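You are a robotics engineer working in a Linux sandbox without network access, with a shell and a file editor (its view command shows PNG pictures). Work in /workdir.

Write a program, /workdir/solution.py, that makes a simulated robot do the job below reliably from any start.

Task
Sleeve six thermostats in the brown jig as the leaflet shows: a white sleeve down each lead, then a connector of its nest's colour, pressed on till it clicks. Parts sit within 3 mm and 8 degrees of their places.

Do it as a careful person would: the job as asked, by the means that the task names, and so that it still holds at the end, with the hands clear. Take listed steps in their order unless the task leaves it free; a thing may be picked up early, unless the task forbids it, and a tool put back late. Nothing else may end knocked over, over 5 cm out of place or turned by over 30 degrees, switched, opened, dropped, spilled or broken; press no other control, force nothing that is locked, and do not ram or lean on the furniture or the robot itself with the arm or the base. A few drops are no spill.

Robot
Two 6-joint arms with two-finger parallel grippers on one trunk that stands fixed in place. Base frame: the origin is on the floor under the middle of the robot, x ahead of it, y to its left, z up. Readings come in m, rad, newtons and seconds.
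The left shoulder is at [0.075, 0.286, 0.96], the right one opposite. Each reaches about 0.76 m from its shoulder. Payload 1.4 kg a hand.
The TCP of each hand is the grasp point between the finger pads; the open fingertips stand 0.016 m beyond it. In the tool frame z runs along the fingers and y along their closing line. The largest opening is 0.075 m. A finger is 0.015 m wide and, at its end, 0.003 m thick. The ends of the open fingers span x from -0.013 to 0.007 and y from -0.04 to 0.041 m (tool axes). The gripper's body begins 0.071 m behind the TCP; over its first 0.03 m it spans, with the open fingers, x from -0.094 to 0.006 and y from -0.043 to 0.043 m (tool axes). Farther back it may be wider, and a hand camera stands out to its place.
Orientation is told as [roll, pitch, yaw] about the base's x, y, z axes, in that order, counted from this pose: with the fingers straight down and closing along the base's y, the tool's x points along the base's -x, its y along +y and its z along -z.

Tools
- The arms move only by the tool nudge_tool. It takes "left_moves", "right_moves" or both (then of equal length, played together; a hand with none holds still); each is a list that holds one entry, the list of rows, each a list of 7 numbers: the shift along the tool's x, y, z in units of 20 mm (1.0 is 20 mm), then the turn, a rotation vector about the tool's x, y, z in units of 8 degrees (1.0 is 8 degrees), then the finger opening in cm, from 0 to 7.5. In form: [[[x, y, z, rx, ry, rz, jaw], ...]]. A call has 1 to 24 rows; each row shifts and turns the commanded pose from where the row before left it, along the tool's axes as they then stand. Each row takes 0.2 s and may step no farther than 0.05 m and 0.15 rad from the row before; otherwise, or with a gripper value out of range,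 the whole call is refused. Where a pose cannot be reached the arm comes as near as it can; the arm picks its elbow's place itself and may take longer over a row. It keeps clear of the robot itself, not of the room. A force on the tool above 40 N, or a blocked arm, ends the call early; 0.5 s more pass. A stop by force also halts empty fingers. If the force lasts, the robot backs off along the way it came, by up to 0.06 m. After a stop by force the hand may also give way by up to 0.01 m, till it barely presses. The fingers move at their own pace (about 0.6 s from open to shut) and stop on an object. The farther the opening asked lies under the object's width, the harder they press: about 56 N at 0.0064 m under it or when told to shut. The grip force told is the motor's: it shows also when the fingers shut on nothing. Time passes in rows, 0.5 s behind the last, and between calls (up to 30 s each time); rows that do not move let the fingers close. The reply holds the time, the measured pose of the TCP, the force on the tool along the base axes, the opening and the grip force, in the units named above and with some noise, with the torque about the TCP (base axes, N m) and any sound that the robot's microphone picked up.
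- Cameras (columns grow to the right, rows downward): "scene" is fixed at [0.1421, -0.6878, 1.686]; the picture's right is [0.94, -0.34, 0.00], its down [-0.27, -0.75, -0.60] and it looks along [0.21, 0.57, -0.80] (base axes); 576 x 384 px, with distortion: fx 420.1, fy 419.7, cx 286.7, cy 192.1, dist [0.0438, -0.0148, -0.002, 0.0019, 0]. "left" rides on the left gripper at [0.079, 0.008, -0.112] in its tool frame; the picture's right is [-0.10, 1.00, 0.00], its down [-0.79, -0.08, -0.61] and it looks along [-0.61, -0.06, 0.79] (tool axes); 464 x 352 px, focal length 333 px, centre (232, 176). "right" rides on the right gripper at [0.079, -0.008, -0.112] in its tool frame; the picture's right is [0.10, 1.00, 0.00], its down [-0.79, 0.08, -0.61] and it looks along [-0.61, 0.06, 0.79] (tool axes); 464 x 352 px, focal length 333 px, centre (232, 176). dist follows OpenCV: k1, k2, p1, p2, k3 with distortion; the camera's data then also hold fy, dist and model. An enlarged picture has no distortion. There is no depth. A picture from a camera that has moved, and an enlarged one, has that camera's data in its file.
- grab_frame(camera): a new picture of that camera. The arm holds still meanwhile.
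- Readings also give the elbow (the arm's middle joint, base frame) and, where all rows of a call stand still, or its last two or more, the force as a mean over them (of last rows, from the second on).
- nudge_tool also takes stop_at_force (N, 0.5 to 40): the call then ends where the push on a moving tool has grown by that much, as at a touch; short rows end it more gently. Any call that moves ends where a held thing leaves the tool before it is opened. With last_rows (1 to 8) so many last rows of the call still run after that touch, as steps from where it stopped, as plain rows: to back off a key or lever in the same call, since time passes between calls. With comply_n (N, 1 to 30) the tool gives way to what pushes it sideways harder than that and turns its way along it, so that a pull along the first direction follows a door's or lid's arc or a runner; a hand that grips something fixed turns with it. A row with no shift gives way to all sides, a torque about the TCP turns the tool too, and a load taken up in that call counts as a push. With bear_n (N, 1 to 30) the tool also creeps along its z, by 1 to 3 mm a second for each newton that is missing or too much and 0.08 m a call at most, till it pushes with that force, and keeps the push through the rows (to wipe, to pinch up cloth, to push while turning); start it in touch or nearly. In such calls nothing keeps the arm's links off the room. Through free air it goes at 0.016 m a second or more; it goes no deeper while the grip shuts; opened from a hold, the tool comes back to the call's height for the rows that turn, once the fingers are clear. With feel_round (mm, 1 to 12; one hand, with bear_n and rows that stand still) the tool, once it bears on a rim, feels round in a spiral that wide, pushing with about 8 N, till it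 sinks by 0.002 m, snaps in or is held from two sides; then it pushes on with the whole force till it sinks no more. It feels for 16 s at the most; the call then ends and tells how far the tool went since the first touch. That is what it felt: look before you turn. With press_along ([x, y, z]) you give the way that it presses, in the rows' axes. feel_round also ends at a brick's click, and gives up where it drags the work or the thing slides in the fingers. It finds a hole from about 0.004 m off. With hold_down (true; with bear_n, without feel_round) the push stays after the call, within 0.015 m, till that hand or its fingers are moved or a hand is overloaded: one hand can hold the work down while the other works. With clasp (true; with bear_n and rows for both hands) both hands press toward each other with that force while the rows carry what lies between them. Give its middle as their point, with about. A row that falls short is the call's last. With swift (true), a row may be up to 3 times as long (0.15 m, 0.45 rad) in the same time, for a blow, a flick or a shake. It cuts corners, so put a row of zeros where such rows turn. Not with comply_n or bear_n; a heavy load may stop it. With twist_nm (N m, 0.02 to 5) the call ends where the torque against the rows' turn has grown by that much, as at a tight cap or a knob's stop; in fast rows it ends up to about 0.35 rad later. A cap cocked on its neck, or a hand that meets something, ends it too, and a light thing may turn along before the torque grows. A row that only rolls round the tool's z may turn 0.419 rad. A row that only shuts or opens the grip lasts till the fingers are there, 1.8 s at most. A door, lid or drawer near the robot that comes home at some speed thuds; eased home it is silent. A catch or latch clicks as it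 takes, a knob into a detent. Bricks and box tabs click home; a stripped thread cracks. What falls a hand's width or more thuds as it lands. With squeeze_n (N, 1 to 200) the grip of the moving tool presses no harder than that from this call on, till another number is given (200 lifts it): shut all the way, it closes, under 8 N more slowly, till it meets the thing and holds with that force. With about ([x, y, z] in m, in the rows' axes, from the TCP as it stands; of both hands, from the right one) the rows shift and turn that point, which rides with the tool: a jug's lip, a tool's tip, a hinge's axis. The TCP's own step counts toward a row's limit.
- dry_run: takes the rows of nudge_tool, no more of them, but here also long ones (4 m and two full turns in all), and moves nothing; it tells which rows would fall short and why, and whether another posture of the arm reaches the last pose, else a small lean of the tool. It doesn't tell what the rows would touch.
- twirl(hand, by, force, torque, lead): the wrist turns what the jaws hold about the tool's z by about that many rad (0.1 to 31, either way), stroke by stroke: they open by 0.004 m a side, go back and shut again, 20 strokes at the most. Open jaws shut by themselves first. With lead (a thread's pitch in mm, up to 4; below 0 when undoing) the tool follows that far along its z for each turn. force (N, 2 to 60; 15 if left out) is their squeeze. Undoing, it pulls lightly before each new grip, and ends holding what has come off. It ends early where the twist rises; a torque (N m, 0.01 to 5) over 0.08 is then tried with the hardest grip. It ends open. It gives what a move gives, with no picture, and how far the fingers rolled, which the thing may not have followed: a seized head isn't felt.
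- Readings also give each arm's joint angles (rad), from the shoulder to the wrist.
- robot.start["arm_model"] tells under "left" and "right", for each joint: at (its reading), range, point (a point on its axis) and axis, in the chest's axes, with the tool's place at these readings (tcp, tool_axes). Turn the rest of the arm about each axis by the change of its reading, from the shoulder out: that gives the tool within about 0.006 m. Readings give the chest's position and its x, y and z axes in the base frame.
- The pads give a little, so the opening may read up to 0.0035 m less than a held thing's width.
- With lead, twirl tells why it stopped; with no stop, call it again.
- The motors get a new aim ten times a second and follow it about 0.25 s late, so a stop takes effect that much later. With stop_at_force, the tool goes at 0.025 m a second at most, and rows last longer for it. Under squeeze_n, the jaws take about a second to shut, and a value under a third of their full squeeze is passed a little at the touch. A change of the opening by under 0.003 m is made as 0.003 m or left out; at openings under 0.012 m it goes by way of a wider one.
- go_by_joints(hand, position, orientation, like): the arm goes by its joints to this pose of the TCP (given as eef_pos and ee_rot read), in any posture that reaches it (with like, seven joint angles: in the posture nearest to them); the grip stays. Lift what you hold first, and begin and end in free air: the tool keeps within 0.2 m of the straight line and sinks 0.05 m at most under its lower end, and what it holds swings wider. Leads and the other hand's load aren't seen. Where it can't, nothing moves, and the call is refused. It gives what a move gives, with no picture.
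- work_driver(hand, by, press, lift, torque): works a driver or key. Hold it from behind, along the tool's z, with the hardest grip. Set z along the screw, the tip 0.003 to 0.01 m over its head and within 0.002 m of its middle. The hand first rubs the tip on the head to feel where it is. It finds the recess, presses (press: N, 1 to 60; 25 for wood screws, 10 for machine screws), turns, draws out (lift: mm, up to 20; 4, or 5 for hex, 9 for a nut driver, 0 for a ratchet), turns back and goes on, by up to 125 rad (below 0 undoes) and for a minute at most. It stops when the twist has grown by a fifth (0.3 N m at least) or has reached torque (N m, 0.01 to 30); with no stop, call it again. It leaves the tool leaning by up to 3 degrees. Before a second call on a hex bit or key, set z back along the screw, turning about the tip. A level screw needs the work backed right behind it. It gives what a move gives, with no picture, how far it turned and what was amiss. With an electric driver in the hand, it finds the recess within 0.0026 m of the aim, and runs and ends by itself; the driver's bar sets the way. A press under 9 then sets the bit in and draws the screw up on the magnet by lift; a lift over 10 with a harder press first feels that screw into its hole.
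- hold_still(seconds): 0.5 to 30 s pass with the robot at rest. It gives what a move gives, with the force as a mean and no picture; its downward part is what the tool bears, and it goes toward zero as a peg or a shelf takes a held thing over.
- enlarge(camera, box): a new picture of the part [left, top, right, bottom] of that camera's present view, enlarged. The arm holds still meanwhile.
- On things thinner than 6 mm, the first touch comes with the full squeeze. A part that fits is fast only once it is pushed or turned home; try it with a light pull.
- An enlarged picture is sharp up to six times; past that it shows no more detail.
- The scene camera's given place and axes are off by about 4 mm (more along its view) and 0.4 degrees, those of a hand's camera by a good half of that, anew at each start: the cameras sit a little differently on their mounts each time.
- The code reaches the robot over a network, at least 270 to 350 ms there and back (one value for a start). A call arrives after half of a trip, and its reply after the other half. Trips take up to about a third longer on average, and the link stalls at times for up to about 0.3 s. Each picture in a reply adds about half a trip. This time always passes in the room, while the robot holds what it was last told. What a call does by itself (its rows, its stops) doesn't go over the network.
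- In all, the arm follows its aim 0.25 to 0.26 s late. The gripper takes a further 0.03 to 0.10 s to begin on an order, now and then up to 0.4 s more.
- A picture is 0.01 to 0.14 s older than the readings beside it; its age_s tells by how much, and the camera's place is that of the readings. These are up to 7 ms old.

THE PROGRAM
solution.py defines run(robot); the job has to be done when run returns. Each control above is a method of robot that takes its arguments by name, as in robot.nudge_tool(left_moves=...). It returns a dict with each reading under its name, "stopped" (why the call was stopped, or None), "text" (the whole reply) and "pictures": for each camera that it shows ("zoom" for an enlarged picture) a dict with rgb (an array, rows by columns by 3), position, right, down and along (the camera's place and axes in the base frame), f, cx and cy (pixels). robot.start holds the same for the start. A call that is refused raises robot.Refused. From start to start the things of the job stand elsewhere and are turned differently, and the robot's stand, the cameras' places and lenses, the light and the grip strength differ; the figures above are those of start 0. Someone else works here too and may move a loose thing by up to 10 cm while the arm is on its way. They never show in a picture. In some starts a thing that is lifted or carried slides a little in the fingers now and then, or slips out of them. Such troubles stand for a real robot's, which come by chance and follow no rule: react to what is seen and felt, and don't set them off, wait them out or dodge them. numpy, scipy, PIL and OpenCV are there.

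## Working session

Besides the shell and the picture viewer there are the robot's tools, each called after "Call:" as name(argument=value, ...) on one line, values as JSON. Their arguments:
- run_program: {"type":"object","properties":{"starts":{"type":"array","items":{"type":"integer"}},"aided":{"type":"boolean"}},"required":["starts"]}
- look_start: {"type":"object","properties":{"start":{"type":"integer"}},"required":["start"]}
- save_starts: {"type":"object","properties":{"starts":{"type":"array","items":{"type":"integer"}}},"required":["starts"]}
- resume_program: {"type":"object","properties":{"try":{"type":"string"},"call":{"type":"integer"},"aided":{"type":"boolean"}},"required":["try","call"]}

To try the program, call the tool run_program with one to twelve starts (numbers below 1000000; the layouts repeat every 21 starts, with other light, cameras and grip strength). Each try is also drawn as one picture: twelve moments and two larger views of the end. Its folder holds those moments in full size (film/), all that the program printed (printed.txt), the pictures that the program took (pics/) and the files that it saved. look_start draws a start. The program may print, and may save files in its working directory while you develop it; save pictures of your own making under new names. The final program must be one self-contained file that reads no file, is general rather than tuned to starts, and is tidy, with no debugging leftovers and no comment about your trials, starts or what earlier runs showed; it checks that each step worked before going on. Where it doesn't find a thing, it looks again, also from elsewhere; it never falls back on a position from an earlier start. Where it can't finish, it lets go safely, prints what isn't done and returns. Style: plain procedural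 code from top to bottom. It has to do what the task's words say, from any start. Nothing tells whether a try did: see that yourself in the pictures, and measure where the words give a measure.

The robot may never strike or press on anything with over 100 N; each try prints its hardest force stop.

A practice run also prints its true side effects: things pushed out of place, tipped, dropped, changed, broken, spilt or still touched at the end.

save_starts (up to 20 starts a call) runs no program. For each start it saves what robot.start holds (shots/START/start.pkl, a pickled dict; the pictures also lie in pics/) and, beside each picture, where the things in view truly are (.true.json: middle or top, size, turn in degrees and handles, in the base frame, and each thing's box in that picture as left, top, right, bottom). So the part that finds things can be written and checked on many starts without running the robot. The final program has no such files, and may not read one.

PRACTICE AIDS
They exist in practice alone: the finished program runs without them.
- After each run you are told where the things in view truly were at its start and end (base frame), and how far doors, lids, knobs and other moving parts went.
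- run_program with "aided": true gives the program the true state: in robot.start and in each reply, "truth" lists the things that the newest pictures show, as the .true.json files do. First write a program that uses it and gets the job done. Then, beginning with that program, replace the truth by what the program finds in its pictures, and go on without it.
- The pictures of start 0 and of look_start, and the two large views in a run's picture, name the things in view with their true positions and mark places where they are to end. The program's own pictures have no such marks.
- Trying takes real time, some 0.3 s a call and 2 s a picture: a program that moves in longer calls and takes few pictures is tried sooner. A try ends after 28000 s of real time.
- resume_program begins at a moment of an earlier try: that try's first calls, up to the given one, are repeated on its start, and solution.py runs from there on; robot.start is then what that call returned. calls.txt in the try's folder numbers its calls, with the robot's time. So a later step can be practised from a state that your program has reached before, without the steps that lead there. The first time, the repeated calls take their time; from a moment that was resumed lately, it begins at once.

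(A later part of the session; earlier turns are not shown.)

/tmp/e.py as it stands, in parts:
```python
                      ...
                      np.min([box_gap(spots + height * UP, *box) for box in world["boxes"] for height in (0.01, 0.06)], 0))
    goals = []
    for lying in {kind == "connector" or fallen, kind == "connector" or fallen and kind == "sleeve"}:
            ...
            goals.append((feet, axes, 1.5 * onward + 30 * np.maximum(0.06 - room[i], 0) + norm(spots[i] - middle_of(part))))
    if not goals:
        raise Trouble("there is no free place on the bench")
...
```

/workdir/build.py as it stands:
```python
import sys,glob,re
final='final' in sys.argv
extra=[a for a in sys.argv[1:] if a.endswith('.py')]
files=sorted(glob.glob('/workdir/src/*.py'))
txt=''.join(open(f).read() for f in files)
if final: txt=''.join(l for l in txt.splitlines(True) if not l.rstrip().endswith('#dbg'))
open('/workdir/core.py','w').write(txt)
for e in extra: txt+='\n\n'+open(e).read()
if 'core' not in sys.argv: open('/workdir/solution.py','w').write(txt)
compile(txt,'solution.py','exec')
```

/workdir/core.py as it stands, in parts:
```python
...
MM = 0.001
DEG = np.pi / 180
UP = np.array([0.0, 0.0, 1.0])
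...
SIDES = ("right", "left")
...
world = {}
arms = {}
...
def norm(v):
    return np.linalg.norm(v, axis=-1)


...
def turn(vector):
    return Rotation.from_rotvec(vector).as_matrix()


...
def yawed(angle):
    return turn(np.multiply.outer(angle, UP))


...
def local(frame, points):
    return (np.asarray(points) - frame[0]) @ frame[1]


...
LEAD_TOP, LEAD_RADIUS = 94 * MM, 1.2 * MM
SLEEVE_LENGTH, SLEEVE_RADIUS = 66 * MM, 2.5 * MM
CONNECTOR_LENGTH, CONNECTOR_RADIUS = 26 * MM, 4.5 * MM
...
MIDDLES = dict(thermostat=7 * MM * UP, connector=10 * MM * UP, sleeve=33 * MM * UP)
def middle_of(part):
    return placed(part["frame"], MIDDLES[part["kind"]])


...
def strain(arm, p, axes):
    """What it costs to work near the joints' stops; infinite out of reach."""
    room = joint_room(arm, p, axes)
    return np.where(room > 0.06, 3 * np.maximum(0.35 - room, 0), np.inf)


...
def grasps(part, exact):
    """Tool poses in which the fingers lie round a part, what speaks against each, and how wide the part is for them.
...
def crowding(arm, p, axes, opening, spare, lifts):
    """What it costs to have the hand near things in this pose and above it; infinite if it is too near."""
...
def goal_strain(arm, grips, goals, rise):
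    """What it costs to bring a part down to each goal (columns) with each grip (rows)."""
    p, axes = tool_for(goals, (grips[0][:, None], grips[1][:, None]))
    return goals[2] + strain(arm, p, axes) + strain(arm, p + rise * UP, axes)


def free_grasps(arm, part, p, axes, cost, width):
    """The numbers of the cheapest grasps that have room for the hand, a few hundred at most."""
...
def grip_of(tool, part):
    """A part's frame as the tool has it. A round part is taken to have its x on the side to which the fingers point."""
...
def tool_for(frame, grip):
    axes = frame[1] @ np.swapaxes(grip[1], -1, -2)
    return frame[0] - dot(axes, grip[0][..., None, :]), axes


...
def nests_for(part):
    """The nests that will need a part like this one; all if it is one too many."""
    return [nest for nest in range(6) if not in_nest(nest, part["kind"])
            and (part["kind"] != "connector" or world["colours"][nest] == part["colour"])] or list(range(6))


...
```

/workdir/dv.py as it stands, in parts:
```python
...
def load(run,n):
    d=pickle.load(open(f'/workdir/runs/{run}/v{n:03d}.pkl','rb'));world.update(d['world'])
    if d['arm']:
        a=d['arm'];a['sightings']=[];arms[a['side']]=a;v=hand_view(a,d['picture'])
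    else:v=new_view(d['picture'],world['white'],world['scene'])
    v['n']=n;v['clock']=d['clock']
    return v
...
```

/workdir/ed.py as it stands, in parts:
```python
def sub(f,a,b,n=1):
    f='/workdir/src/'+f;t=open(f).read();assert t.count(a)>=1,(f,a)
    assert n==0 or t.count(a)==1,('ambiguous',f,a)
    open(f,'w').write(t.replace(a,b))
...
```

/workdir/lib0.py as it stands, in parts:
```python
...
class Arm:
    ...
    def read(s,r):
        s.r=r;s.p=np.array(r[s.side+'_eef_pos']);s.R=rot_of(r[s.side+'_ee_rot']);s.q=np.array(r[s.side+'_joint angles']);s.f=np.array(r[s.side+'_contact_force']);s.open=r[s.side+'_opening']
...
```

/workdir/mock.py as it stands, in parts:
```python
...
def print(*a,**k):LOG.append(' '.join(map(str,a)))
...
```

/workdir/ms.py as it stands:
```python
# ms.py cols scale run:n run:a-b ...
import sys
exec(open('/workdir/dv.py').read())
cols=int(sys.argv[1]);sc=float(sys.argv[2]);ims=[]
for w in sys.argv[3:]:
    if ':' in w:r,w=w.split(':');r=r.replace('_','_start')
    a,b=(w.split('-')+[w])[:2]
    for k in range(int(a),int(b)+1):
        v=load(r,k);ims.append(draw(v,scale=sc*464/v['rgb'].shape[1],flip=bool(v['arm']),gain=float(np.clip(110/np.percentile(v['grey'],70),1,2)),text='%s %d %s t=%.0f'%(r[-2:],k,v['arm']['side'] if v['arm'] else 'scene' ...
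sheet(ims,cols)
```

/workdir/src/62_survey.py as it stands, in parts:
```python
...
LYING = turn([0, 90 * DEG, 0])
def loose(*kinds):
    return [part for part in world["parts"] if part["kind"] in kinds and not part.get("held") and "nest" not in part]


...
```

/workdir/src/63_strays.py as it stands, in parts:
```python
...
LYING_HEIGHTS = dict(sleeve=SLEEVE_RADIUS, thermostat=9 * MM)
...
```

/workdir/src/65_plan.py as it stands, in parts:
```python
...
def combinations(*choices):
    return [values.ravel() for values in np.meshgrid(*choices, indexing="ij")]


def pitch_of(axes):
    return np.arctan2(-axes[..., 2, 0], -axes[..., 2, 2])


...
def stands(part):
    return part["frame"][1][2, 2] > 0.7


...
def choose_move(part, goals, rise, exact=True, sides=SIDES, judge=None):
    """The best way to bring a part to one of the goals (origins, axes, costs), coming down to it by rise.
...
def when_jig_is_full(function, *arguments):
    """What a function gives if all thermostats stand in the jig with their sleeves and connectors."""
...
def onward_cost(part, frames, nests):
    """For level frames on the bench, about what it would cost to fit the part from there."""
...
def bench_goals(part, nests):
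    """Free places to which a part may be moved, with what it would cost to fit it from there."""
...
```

```bash
cd /workdir && python3 - <<'EOF'
import re
t=open('/tmp/e.py').read()
a=t.index('    goals = []');b=t.index('    if not goals:')
t=t[:a]+'''    ways = dict(thermostat=[np.eye(3)] + [FALLEN] * fallen, sleeve=[LYING if fallen else np.eye(3)], connector=[LYING])[kind]
    goals = []
    for way in ways:
        lying = way[2, 2] < 0.5
        needed = 50 * MM if kind == "sleeve" or way is FALLEN else 30 * MM
        i, yaw = combinations(np.flatnonzero(room > needed), np.arange(0, 360, 30) * DEG)
        axes, middle = yawed(yaw) @ way, 0.4 * LEAD_TOP * UP if way is FALLEN else MIDDLES[kind]
        feet = spots[i] + lying * ((LYING_HEIGHTS[kind] + 3 * MM) * UP - axes @ middle)
        if len(i):
            arguments = (part, (feet, axes), nests)
            onward = when_jig_is_full(onward_cost, *arguments) if kind == "connector" else onward_cost(*arguments)
            goals.append((feet, axes, 1.5 * onward + 30 * np.maximum(0.06 - room[i], 0) + norm(spots[i] - middle_of(part))))
'''+t[b:]
t+='''
sub('62_survey.py',"LYING = turn([0, 90 * DEG, 0])\\n","# The axes of a connector or a sleeve that lies along x, and of a thermostat that does.\\nLYING = turn([0, 90 * DEG, 0])\\nFALLEN = LYING @ yawed(90 * DEG)\\n")
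sub('63_strays.py',"dict(sleeve=SLEEVE_RADIUS, thermostat=9 * MM)","dict(sleeve=SLEEVE_RADIUS, thermostat=9 * MM, connector=CONNECTOR_RADIUS)")
sub('65_plan.py','stands(dict(frame=part["origin"] if part.get("held") else part["frame"]))','stands(dict(frame=part["origin"] if part.get("held") else part["frame"]))')
'''
exec(t)
EOF
python3 build.py core && cat > /tmp/t.py <<'EOF'
exec(open('/workdir/dv.py').read())
def state(run,n):
    w,a=pickle.load(open(f'/workdir/runs/{run}/end.pkl','rb'));arms.update(a);load(run,n)
import sys,time
run,n=sys.argv[1],int(sys.argv[2])
state(run,n)
for p in loose('thermostat'):print(middle_of(p)*1000,stands(p),p.get('fails'),p['frame'][1].round(2).tolist())
part=[p for p in loose('thermostat') if not stands(p)][0];part['tried']=[]
for k in range(3):
    t=time.time();goals=bench_goals(part,nests_for(part));print(len(goals[2]),np.sort(goals[2])[:5])
    m=choose_move(part,goals,0.02,False);print(time.time()-t,m and (m['cost'],m['arm']['side'],m['frame'][0]*1000,m['frame'][1][:,2].round(2),pitch_of(m['pose'][1])/DEG))
    if not m:break
    part['frame']=(m['frame'][0]-3*MM*UP*(m['frame'][1][2,2]<.5),m['frame'][1])
    if stands(part):break
EOF
python3 /tmp/t.py 037_start0 131; grep -n "STRAY\|examined rod" runs/037_start7/log.txt | head
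```

```text
[286.09 164.31 747.  ] True 1 [[-0.26, -0.97, 0.0], [0.97, -0.26, 0.0], [0.0, 0.0, 1.0]]
[432.1  -12.73 747.  ] True 1 [[0.0, -1.0, 0.0], [1.0, 0.0, 0.0], [0.0, 0.0, 1.0]]
[347.87  97.34 749.  ] False 1 [[0.33, 0.0, 0.94], [0.94, 0.0, -0.33], [-0.0, 1.0, 0.0]]
1116 [0.15 0.15 0.15 0.15 0.15]
3.9241249561309814 (np.float64(9.299503661231183), 'left', array([389.99, 150.46, 752.  ]), array([-0.5 , -0.87,  0.  ]), np.float64(7.499999999999999))
1116 [0.14 0.14 0.14 0.14 0.15]
1.8547241687774658 (np.float64(0.31504812365967383), 'left', array([371.09, 207.89, 740.  ]), array([0., 0., 1.]), np.float64(-22.5))
102: 405.6 STRAY [ 388.92 -269.75  759.    342.49 -216.84  745.  ] ('thermostat', array([ 390., -266.,  763.,  344., -196.,  763.]))
110: 414.8 examined rod thermostat [ 390.03 -266.41  763.81  343.84 -196.25  763.66]
118: 424.8 examined rod thermostat [ 390.01 -266.83  762.22  343.74 -196.72  762.78]
191: 693.9 STRAY [ 268.39 -334.05  745.    186.9  -288.18  745.  ] ('thermostat', array([ 264., -326.,  749.,  190., -285.,  749.]))
197: 705.2 examined rod thermostat [ 263.54 -325.86  749.    190.32 -284.71  749.  ]
273:1098.3 STRAY [ 226.18 -533.07  765.    395.15 -544.23  745.  ] None
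277:1308.3 STRAY [ 355.44 -350.06  759.    382.18 -324.84  759.  ] None
339:1560.4 STRAY [ 317.29 -564.79  745.    343.05 -483.78  745.  ] ('sleeve', array([ 342., -488.,  748.,  342., -488.,  814.]))
452:1827.7 STRAY [ 351.9  -459.75  745.    419.17 -464.33  745.  ] ('sleeve', array([ 351., -458.,  742.,  416., -462.,  742.]))
458:1853.5 examined rod sleeve [ 351.99 -459.59  742.5   417.85 -463.92  742.5 ]
```

```bash
cd /workdir && sed -n 186,215p runs/037_start7/log.txt | cut -c1-200; tail -3 runs/037_start7/log.txt | cut -c1-300
```

```text
 693.9     rod sleeve [ 231.12 -324.6   814.67  255.28 -330.37  777.05] [ 83.57  20.92   6.02  46.72   2.     8.2  114.04]
 693.9     rod sleeve [ 221.91 -326.18  830.85  280.81 -329.38  731.92] [ 76.38 -49.18   6.02  46.72   2.     8.2  141.39]
 693.9     rod thermostat [ 190.28 -284.61  748.99  263.78 -325.88  749.06] [ 1.4  -0.3   6.02  3.44  2.    2.2   4.54]
 693.9     rod thermostat [ 223.08 -302.54  755.75  224.02 -303.75  753.42] [113.49  81.2    6.02   3.44   2.     2.2  173.17]
 693.9     cases [0.34 1.81]
 693.9 STRAY [ 268.39 -334.05  745.    186.9  -288.18  745.  ] ('thermostat', array([ 264., -326.,  749.,  190., -285.,  749.]))
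 698.8   streaks 157 1
 705.2   streaks 159 1
 705.2     rod thermostat [ 190.38 -284.57  749.37  269.15 -328.82  749.4 ] [ 9.23 -6.35  0.15  0.11  1.8   2.4  15.66]
 705.2     rod thermostat [ 228.98 -305.51  755.16  224.1  -303.47  754.48] [122.38  78.67   0.15   0.11   1.8    2.4  177.52]
 705.2     cases [0.36 1.34]
 705.2 examined rod thermostat [ 263.54 -325.86  749.    190.32 -284.71  749.  ]
 713.0   either [161] thermostat [0.93 0.81] [0.93 0.81]
 713.0 examined thermostat yellow [518.06   4.06 747.  ] 106.7 1.0 0.93
 713.0 TAKE thermostat yellow right cost 2.47 pitch 25.0 grip [ 0.  0. 45.] 22.4
 721.4   either [162] thermostat [0.93 0.78] [0.93 0.78]
 721.4   line up 162 [0.29 0.17 0.25] 0.93
 727.7 shut thermostat 0.8
 730.1   held 163 [-0.27  0.23 -0.37] 0.9
 730.1 FIT thermostat 1 0.87 24.68
 748.9   thermostat [164, 165] [-0.07 -1.53  1.18] [0.1  0.01 0.89] 0.81
 757.7   thermostat [166, 167] [-0.56  0.89 -0.1 ] [0.46 0.03 1.09] 0.76
 767.2    lower [-0.93  0.47  7.25] 1.93 [ 0.2 -0.6  2.3]
 768.4    lower [-0.8   0.47  6.16] 2.33 [-1.2  0.7  1.8]
 769.6    lower [-0.27  0.49  4.68] 2.33 [-4.3  0.3  0.8]
 770.8    lower [-0.1   0.2   3.29] 2.43 [-4.5  0.6  1.5]
 772.0    lower [0.01 0.19 1.98] 2.63 [ 1.  -0.2  2.4]
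 773.3    lower [0.   0.19 0.68] 2.83 [-0.5  0.8  2.4]
 774.5    lower [ 0.24  0.18 -0.01] 3.63 [-3.1 -0.2  3.9]
 775.7    lower [ 0.12  0.18 -0.31] 4.83 [-0.4 -0.4  5.8]
3414.7   verify connector 681 [-0.03 -0.14  1.36] 0.0 0.93 True
3414.7 VERIFIED connector 4 [np.True_]
Not done: nest 4: connector missing; nest 6: thermostat missing; nest 6: sleeve missing; nest 6: connector missing
```

```bash
cd /workdir && python3 /tmp/t.py 037_start7 159; grep -n "TAKE\|TROUBLE\|ASIDE\|DROPPED\|SEARCH\|LOST\|VERIFIED\|AMISS" runs/037_start7/log.txt | cut -c1-150 | awk '$2>1900 || $1 ~ /:(19|[23])[0-9][0-9][0-9]?\./' | head -60
```

```text
[642.05 -11.91 747.  ] True None [[-0.5, -0.87, 0.0], [0.87, -0.5, 0.0], [0.0, 0.0, 1.0]]
[517.77   7.24 747.  ] True None [[-0.26, -0.97, 0.0], [0.97, -0.26, 0.0], [0.0, 0.0, 1.0]]
[ 265.25 -326.73  749.  ] False 1 [[-0.49, 0.0, -0.87], [-0.87, 0.0, 0.49], [0.0, 1.0, 0.0]]
1068 [0.23 0.23 0.23 0.25 0.25]
1.07560396194458 None
274:1137.2 SEARCH thermostat
275:1278.1 SEARCH thermostat
280:1427.7 TAKE sleeve None right cost 0.56 pitch 25.0 grip [ 0.  0. 38.] 25.0
324:1501.6 VERIFIED sleeve 0 [np.True_]
326:1506.9 TAKE sleeve None right cost 0.56 pitch 25.0 grip [ 0.  0. 38.] 25.0
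330:1528.5 DROPPED ON PURPOSE sleeve [ 340.95 -487.72  878.06]
331:1528.5 TROUBLE: dropped
333:1528.5 LOST sleeve [ 340.95 -487.72  878.06]
334:1533.0 SEARCH sleeve
341:1564.6 TAKE sleeve None right cost 0.7 pitch 25.0 grip [ 0.  0. 38.] 25.0
385:1650.5 VERIFIED sleeve 2 [np.True_]
387:1655.3 TAKE sleeve None right cost 0.56 pitch 25.0 grip [ 0.  0. 38.] 25.0
392:1701.4 TROUBLE in fit: the lead does not show
434:1757.5 VERIFIED sleeve 3 [np.True_]
436:1762.1 VERIFIED thermostat 1 [np.True_]
438:1768.9 TAKE sleeve None right cost 0.56 pitch 25.0 grip [ 0.  0. 38.] 25.0
442:1794.8 DROPPED ON PURPOSE sleeve [ 341.47 -456.97  873.57]
443:1794.8 TROUBLE: dropped
445:1794.8 LOST sleeve [ 341.47 -456.97  873.57]
446:1799.3 SEARCH sleeve
453:1827.7 SEARCH connector
459:1853.5 TAKE sleeve None right cost 3.98 pitch -15.0 grip [ 3.46 16.3  30.36] 16.0
469:1900.1 TROUBLE in fit: the lead does not show
506:1948.3 VERIFIED sleeve 1 [np.True_]
508:1953.7 TAKE sleeve None right cost 0.56 pitch 25.0 grip [ 0.  0. 38.] 25.0
550:2027.5 VERIFIED sleeve 4 [np.True_]
555:2035.4 TAKE connector yellow right cost 2.12 pitch -7.5 grip [12.65 -0.   17.2 ] 20.0
601:2130.2 AMISS connector 2 [None, None, None]
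602:2130.2 SEARCH connector
605:2280.7 TAKE connector red right cost 0.0 pitch -15.0 grip [-13.01   0.    18.86] 20.0
651:2362.9 VERIFIED connector 0 [np.True_]
654:2369.7 TAKE connector blue right cost 0.02 pitch -15.0 grip [-13.01   0.    18.86] 20.0
665:2403.2 DROPPED ON PURPOSE connector [ 311.87 -279.79  870.44]
666:2403.2 TROUBLE: dropped
668:2403.2 LOST connector [ 311.87 -279.79  870.44]
671:2412.1 TAKE connector red right cost 2.4 pitch -15.0 grip [-13.01  -0.    18.86] 20.0
719:2494.8 VERIFIED connector 4 [np.True_]
722:2499.8 TAKE connector blue right cost 2.74 pitch -15.0 grip [14.72  3.13 18.86] 20.0
771:2595.8 VERIFIED connector 1 [np.True_]
776:2620.6 TAKE connector blue right cost 10.87 pitch -0.0 grip [32.  -4.5 15.5] 20.0
786:2644.1 TROUBLE: the fingers did not close on the connector
792:2670.9 TAKE connector yellow right cost 3.47 pitch -7.5 grip [14.36  3.05 20.7 ] 14.0
801:2694.6 ASIDE connector [ 284.66 -143.5   747.5 ]
811:2746.0 TAKE connector yellow left cost 0.05 pitch -15.0 grip [-13.01  -0.    18.86] 20.0
862:2845.4 VERIFIED connector 2 [np.True_]
867:2869.9 TAKE connector blue right cost 12.87 pitch -22.5 grip [33.08 -4.5  20.47] 20.0
876:2890.7 TROUBLE: the fingers did not close on the connector
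882:2917.1 TAKE connector blue right cost 10.76 pitch -0.0 grip [32. -4. 13.] 37.0
885:2925.8 TROUBLE: the connector is not between the fingers
891:2950.2 TAKE connector blue right cost 11.26 pitch -0.0 grip [32. -4. 13.] 37.0
899:2974.7 TROUBLE: the fingers did not close on the connector
905:3005.1 TAKE connector blue right cost 12.59 pitch -30.0 grip [32.86  2.5  13.  ] 37.0
918:3033.7 TROUBLE: the fingers did not close on the connector
924:3058.2 TAKE connector blue right cost 12.59 pitch -30.0 grip [ 32.86 -10.5   13.  ] 37.0
935:3085.3 TROUBLE: the fingers did not close on the connector
941:3115.5 TAKE connector blue right cost 12.79 pitch 30.0 grip [ 33.36 -10.5   13.  ] 37.0
944:3124.5 TROUBLE: the connector is not between the fingers
946:3124.5 SEARCH connector
947:3257.5 SEARCH connector
949:3399.3 VERIFIED connector 0 [np.True_]
```

```bash
cd /workdir && cat > /tmp/t2.py <<'EOF'
exec(open('/workdir/dv.py').read())
def state(run,n):
    w,a=pickle.load(open(f'/workdir/runs/{run}/end.pkl','rb'));arms.update(a);load(run,n)
state('037_start7',159)
part=[p for p in loose('thermostat') if not stands(p)][0];part['tried']=[]
print(world['jig'][0], world['holder'][0]);
for q in world['parts']:print(q['kind'],q.get('colour'),(middle_of(q)*1000).round(), 'nest' in q)
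p,axes,cost,width=grasps(part,False)
goals=bench_goals(part,nests_for(part));print(len(goals[2]),np.sort(goals[2])[:5])
grips=grip_of((p,axes),part)
for side in SIDES:
    a=arms[side];st=cost+strain(a,p,axes)+strain(a,p+0.025*UP,axes)
    some=free_grasps(a,part,p,axes,st,width)
    print(side,len(p),np.isfinite(st).sum(),len(some))
    if not len(some):continue
    g=goal_strain(a,(grips[0][some],grips[1][some]),goals,0.02)
    print(np.isfinite(g).sum(),np.isfinite(g).any(1).sum())
    tot=st[some,None]+g;o=np.argsort(tot.ravel())
    import collections;C=collections.Counter()
    for k in o[:3000:10]:
        i,j=np.unravel_index(k,tot.shape);i=some[i]
        c1=crowding(dict(a,load=None),p[i],axes[i],width[i]+0.011,[part],(2,6,25,55,90))
        there=tool_for((goals[0][j],goals[1][j]),(grips[0][i],grips[1][i]))
        c2=crowding(dict(a,load=None),*there,0.016,[part],(2,6,30,60,90))
        C[(round(local(part['frame'],p[i])[2]*100),round(pitch_of(there[1])/DEG/15)*15,goals[1][j][2,2]>.5,bool(np.isfinite(c1)),bool(np.isfinite(c2)))]+=1
    print(C.most_common(12))
EOF
python3 /tmp/t2.py; python3 ms.py 3 1 037_7:156-159 >/dev/null; grep -n "^2[0-9][0-9][0-9].*\(examined\|line up\|either\|shut\|touch\)" runs/037_start7/log.txt | sed -n 28,70p | cut -c1-140
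```

```text
[ 0.38 -0.32  0.75] [ 0.22 -0.52  0.76]
sleeve None [ 262. -504.  777.] False
sleeve None [ 232. -534.  777.] False
sleeve None [ 202. -564.  777.] False
sleeve None [ 293. -535.  777.] False
sleeve None [ 263. -565.  777.] False
sleeve None [ 233. -595.  777.] False
connector blue [ 249. -280.  744.] False
connector red [ 458. -428.  744.] False
connector red [ 375. -157.  744.] False
connector yellow [ 389. -375.  744.] False
thermostat yellow [ 463. -231.  756.] True
thermostat yellow [642. -12. 747.] False
thermostat yellow [518.   7. 747.] False
thermostat yellow [ 361. -332.  756.] True
connector yellow [ 145. -547.  744.] False
connector blue [ 186. -585.  744.] False
thermostat yellow [ 395. -298.  756.] True
thermostat yellow [ 265. -327.  749.] False
1068 [0.23 0.23 0.23 0.25 0.25]
right 450 181 0
left 450 45 0
724:2507.9   line up 498 [-0.5  -1.68  0.48] 0.97
727:2514.7   touch [-0.42  1.05  3.9 ]
728:2519.5 shut connector 8.2
772:2609.0   either [515] connector [0.93 0.99] [0.93 1.14]
773:2609.0 examined connector blue [ 186.12 -583.73  744.5 ] -44.16 -0.0 0.99
774:2620.6   either [519] connector [0.93 0.94] [0.93 1.09]
775:2620.6 examined connector blue [ 185.97 -581.89  744.5 ] -44.09 -0.0 0.94
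777:2628.4   either [522] connector [0.95 0.9 ] [1.09 0.9 ]
778:2628.4   line up 522 [ 0.81 -2.55  1.06] 0.95
784:2637.7   touch [-0.93  0.79  3.27]
785:2642.5 shut connector 0.0
788:2653.4   either [524] connector [0.92 0.97] [0.92 1.12]
789:2653.4 examined connector yellow [ 145.24 -546.7   744.5 ] -58.59 -0.0 0.97
790:2670.9   either [528] connector [0.95 0.98] [0.95 1.09]
791:2670.9 examined connector yellow [ 143.13 -546.99  744.5 ] -58.67 -0.0 0.98
793:2679.4   either [531] connector [0.98 0.93] [1.13 0.93]
794:2679.4   line up 531 [3.12 0.8  1.11] 0.98
798:2687.3   touch [-1.4   0.59  4.2 ]
799:2692.2 shut connector 8.2
807:2730.7   either [534] connector [0.93 0.87] [1.08 0.87]
808:2730.7 examined connector yellow [ 293.31 -138.09  744.5 ] 29.49 0.0 0.93
809:2746.0   either [536] connector [0.96 0.91] [1.11 0.91]
810:2746.0 examined connector yellow [ 292.22 -135.61  744.5 ] 28.14 0.0 0.96
812:2761.2   either [537] connector [0.97 0.94] [1.12 0.94]
813:2761.2   line up 537 [-2.52 -3.3  -0.9 ] 0.97
814:2763.1   either [538] connector [0.96 0.93] [1.1  0.93]
815:2763.1   line up 538 [-0.   -0.3  -0.02] 0.96
823:2772.2   touch [-0.32 -0.11  1.51]
824:2777.1 shut connector 8.2
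863:2859.2   either [551] connector [0.96 0.99] [0.96 1.08]
864:2859.2 examined connector blue [ 183.76 -584.53  744.5 ] -44.34 -0.0 0.99
865:2869.9   either [555] connector [0.91 0.94] [0.91 1.09]
866:2869.9 examined connector blue [ 186.09 -581.48  744.5 ] -44.27 -0.0 0.94
868:2877.5   either [558] connector [0.95 0.93] [1.09 0.93]
869:2877.5   line up 558 [ 0.88 -1.49  0.16] 0.95
874:2886.7   touch [-0.4   0.23  5.13]
875:2889.1 shut connector 0.0
878:2903.1   either [560] connector [0.9  0.94] [0.9  1.03]
879:2903.1 examined connector blue [ 183.83 -584.55  744.5 ] -44.59 -0.0 0.94
880:2917.1   either [564] connector [0.9  0.93] [0.91 1.08]
881:2917.1 examined connector blue [ 186.93 -581.63  744.5 ] -44.35 -0.0 0.93
883:2925.8   either [567] connector [0. 0.] [0. 0.]
884:2925.8   line up 567  0.0
```

View /workdir/pics/a.png

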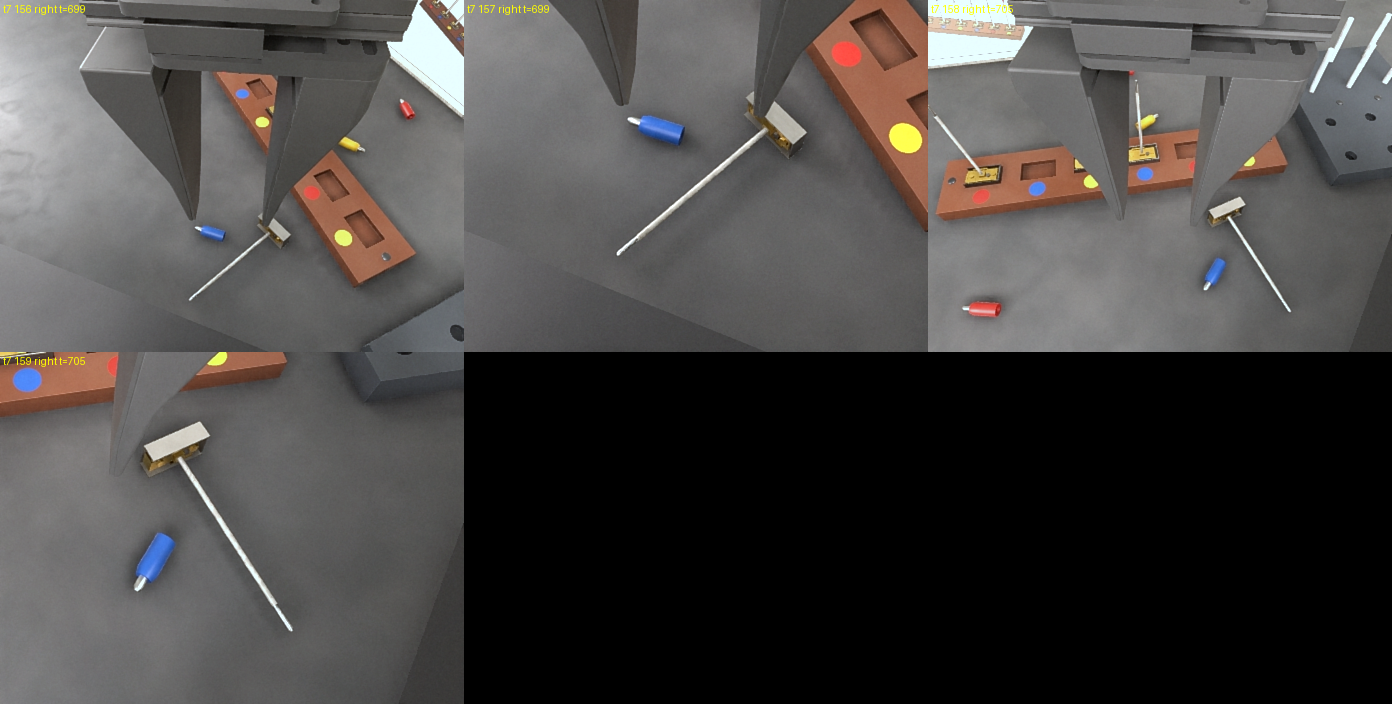

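```bash
cd /workdir && cat src/25_room.py | sed -n 1,121p; python3 ms.py 4 0.8 037_7:513-515 519 521 522 566 567 >/dev/null
```

```text
# ---------------------------------------------------------------- keeping clear

# The robot itself keeps the links of one arm this much farther from the other arm than their size asks.
LINK_MARGIN = 0.03
PARKING_SWINGS = (0.9, 1.6)


def parked_pose(arm, swing):
    return pose_at(arm, [np.sign(arm["base"][1]) * swing, -0.5, 1.9, 1.2, 0, 0])


def finger_balls(opening):
    """Balls (x, y, z, radius) that fill the two fingers, in the tool's frame; ever more amply toward their roots."""
    balls = []
    for z, ample in ((14.5, 1), (11, 1), (6, 1.05), (0, 1.15), (-7, 1.3), (-15, 1.4), (-24, 1.45), (-34, 1.45), (-46, 1.45), (-60, 1.4)):
        thick = 2.7 + 0.23 * (16 - z)
        back = -6 - 1.1 * (16 - z) + 0.7 * thick
        for x in np.linspace(7 - thick / 2, back, int((7 - back) / max(thick, 4.5)) + 2):
            balls += [(x, s * (opening / MM + thick) / 2, z, ample * thick / 2) for s in (-1, 1)]
    return np.array(balls) * MM


def hand_balls(arm):
    balls = [(x, y, -86, 19) for x in (-8, -32, -56, -80) for y in (-32, -11, 11, 32)]
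    balls += [(-44, 0, z, 34) for z in (-115, -145, -175)]
    beside = arm["mount"][0][1] / MM
    balls += [(x, beside, -124, 9) for x in (0, 11, 22, 33, 44, 55, 66)] + [(85, beside, -121, 21)]
    return np.array(balls) * MM


def arm_balls(arm, p, axes):
    """Middles and radii of the balls that fill the hand and the links, for several poses."""
    hand = hand_balls(arm)
    joints = posture(arm, p, axes)[2]
    links = [joints["wrist"] + 0.05 * joints["pivot"], joints["wrist"]]
    links += [joints["knuckle"] + t * (joints["elbow"] - joints["knuckle"]) for t in (0, 0.25, 0.5, 0.75, 1)]
    links += [(joints["elbow"] + joints["shoulder"]) / 2]
    middles = np.concatenate([p[:, None] + hand[:, :3] @ axes.transpose(0, 2, 1), np.stack(links, 1)], 1)
    return middles, np.r_[hand[:, 3], np.array([50, 38, 48, 42, 42, 42, 55, 45]) * MM]


def box_gap(points, frame, low, high):
    inside = local(frame, points)
    out = np.maximum(np.array(low) - inside, inside - np.array(high))
    return norm(np.maximum(out, 0)) + np.minimum(out.max(-1), 0)


def rod_gap(points, a, b, radius):
    t = np.clip((points - a) @ (b - a) / max(dot(b - a, b - a), 1e-12), 0, 1)
    return norm(points - a - t[..., None] * (b - a)) - radius


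def room_gap(points, spare=()):
    """Distance from points to the bench and to what stands on it, but for the parts to be spared."""
    gap = points[..., 2] - TABLE
    for box in world["boxes"]:
        gap = np.minimum(gap, box_gap(points, *box))
    low = points[..., 2] < TABLE + 0.2
    some, least = points[low], gap[low]
    for part in world["parts"]:
        if not part.get("held") and not any(part is other for other in spare):
            if len(some) and norm(flat(some - part["frame"][0])).min() < 0.15:
                for rod in rods_of(part):
                    least = np.minimum(least, rod_gap(some, *rod))
    gap[low] = least
    return gap


def clearance(arm, p, axes, opening, spare=(), alone=False):
    """Free room round the fingers with their load, and round the rest of the arm, for several poses.

    With alone, the other arm is taken to be parked.
    """
    p, axes = np.reshape(p, (-1, 3)), np.reshape(axes, (-1, 3, 3))
    fingers = finger_balls(opening)
    if arm["load"] is not None:
        fingers = np.vstack([fingers, arm["load"]])
    tips = p[:, None] + fingers[:, :3] @ axes.transpose(0, 2, 1)
    middles, radii = arm_balls(arm, p, axes)
    near = (room_gap(tips, spare) - fingers[:, 3]).min(1)
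    far = (room_gap(middles, spare) - radii).min(1)
    own = rod_gap(middles[:, :-3], arm["base"] - 0.07 * UP, arm["base"], 0.05) - radii[:-3]
    shoulder, elbow = (posture(arm, p, axes)[2][name][:, None] for name in ("shoulder", "elbow"))
    for t in (0.3, 0.55, 0.8):
        hand = norm(middles[:, :-8] - shoulder - t * (elbow - shoulder)) - radii[:-8] - 0.04
        far = np.minimum(far, hand.min(1))
    far = np.minimum(far, own.min(1))
    other = other_arm(arm)
    if not alone:
        return near, np.minimum(far, arms_gap(arm, p, axes, opening, other, tool_pose(other)) - 0.01)
    close = norm(flat(p - other["base"])) < 0.45
    if close.any():
        gap = arms_gap(arm, p[close], axes[close], opening, other, parked_pose(other, PARKING_SWINGS[-1]))
        far[close] = np.minimum(far[close], gap - 0.02)
    return near, far


def arms_gap(arm, p, axes, opening, other, other_pose):
    def balls(which, at, turned, jaw):
        middles, radii = arm_balls(which, at, turned)
        fingers = np.array([(x, s * (jaw / MM / 2 + 6), z, r) for s in (-1, 1)
                            for x, z, r in ((0, 4, 14), (-14, -22, 24), (-12, -52, 22), (-46, -46, 24), (-80, -62, 20))]) * MM
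        tips = at[:, None] + fingers[:, :3] @ turned.transpose(0, 2, 1)
        radii[-6:] += LINK_MARGIN
        return np.concatenate([middles, tips], 1), np.r_[radii, fingers[:, 3]]

    mine, my_radii = balls(arm, np.reshape(p, (-1, 3)), np.reshape(axes, (-1, 3, 3)), opening)
    theirs, their_radii = balls(other, other_pose[0][None], other_pose[1][None], other["jaw"])
    return (norm(mine[:, :, None] - theirs[0]) - my_radii[:, None] - their_radii).min((1, 2))


def lowest_point(arm, p, axes):
    p, axes = np.reshape(p, (-1, 3)), np.reshape(axes, (-1, 3, 3))
    balls = np.vstack([finger_balls(arm["jaw"]), hand_balls(arm)] + [arm["load"]] * (arm["load"] is not None))
    return (p[:, None, 2] + axes[:, 2] @ balls[:, :3].T - balls[:, 3]).min(1)


def other_arm(arm):
    return arms["left" if arm["side"] == "right" else "right"]
```

View /workdir/pics/a.png

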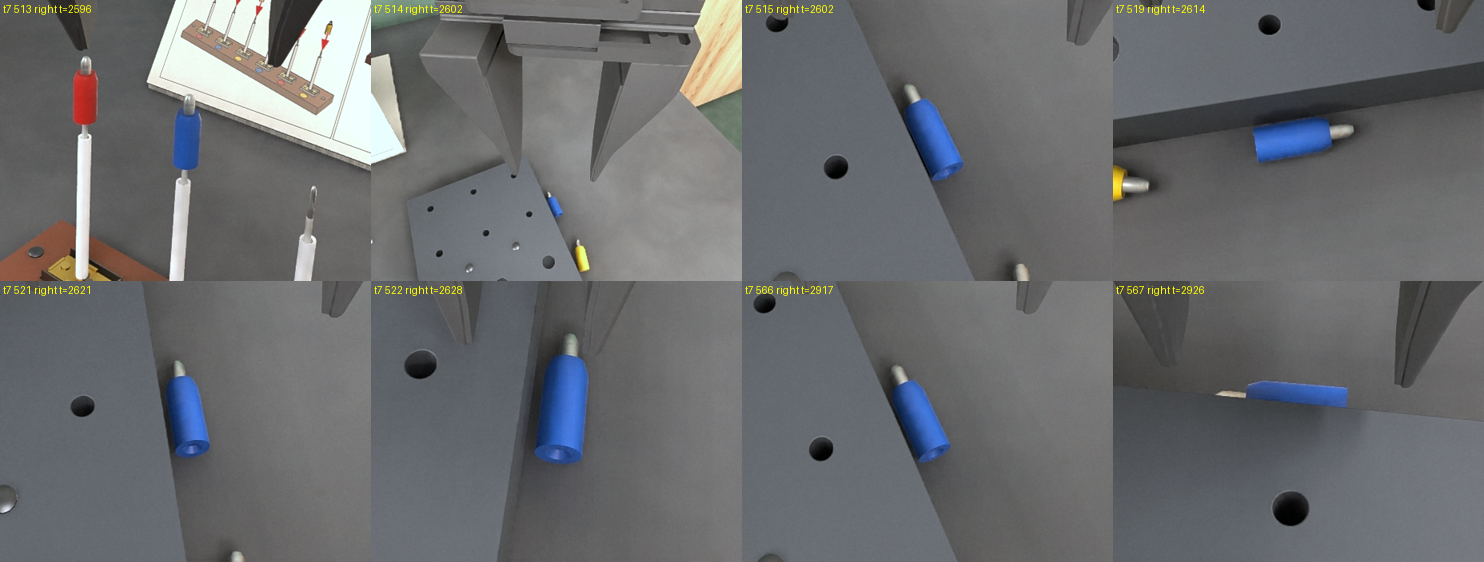

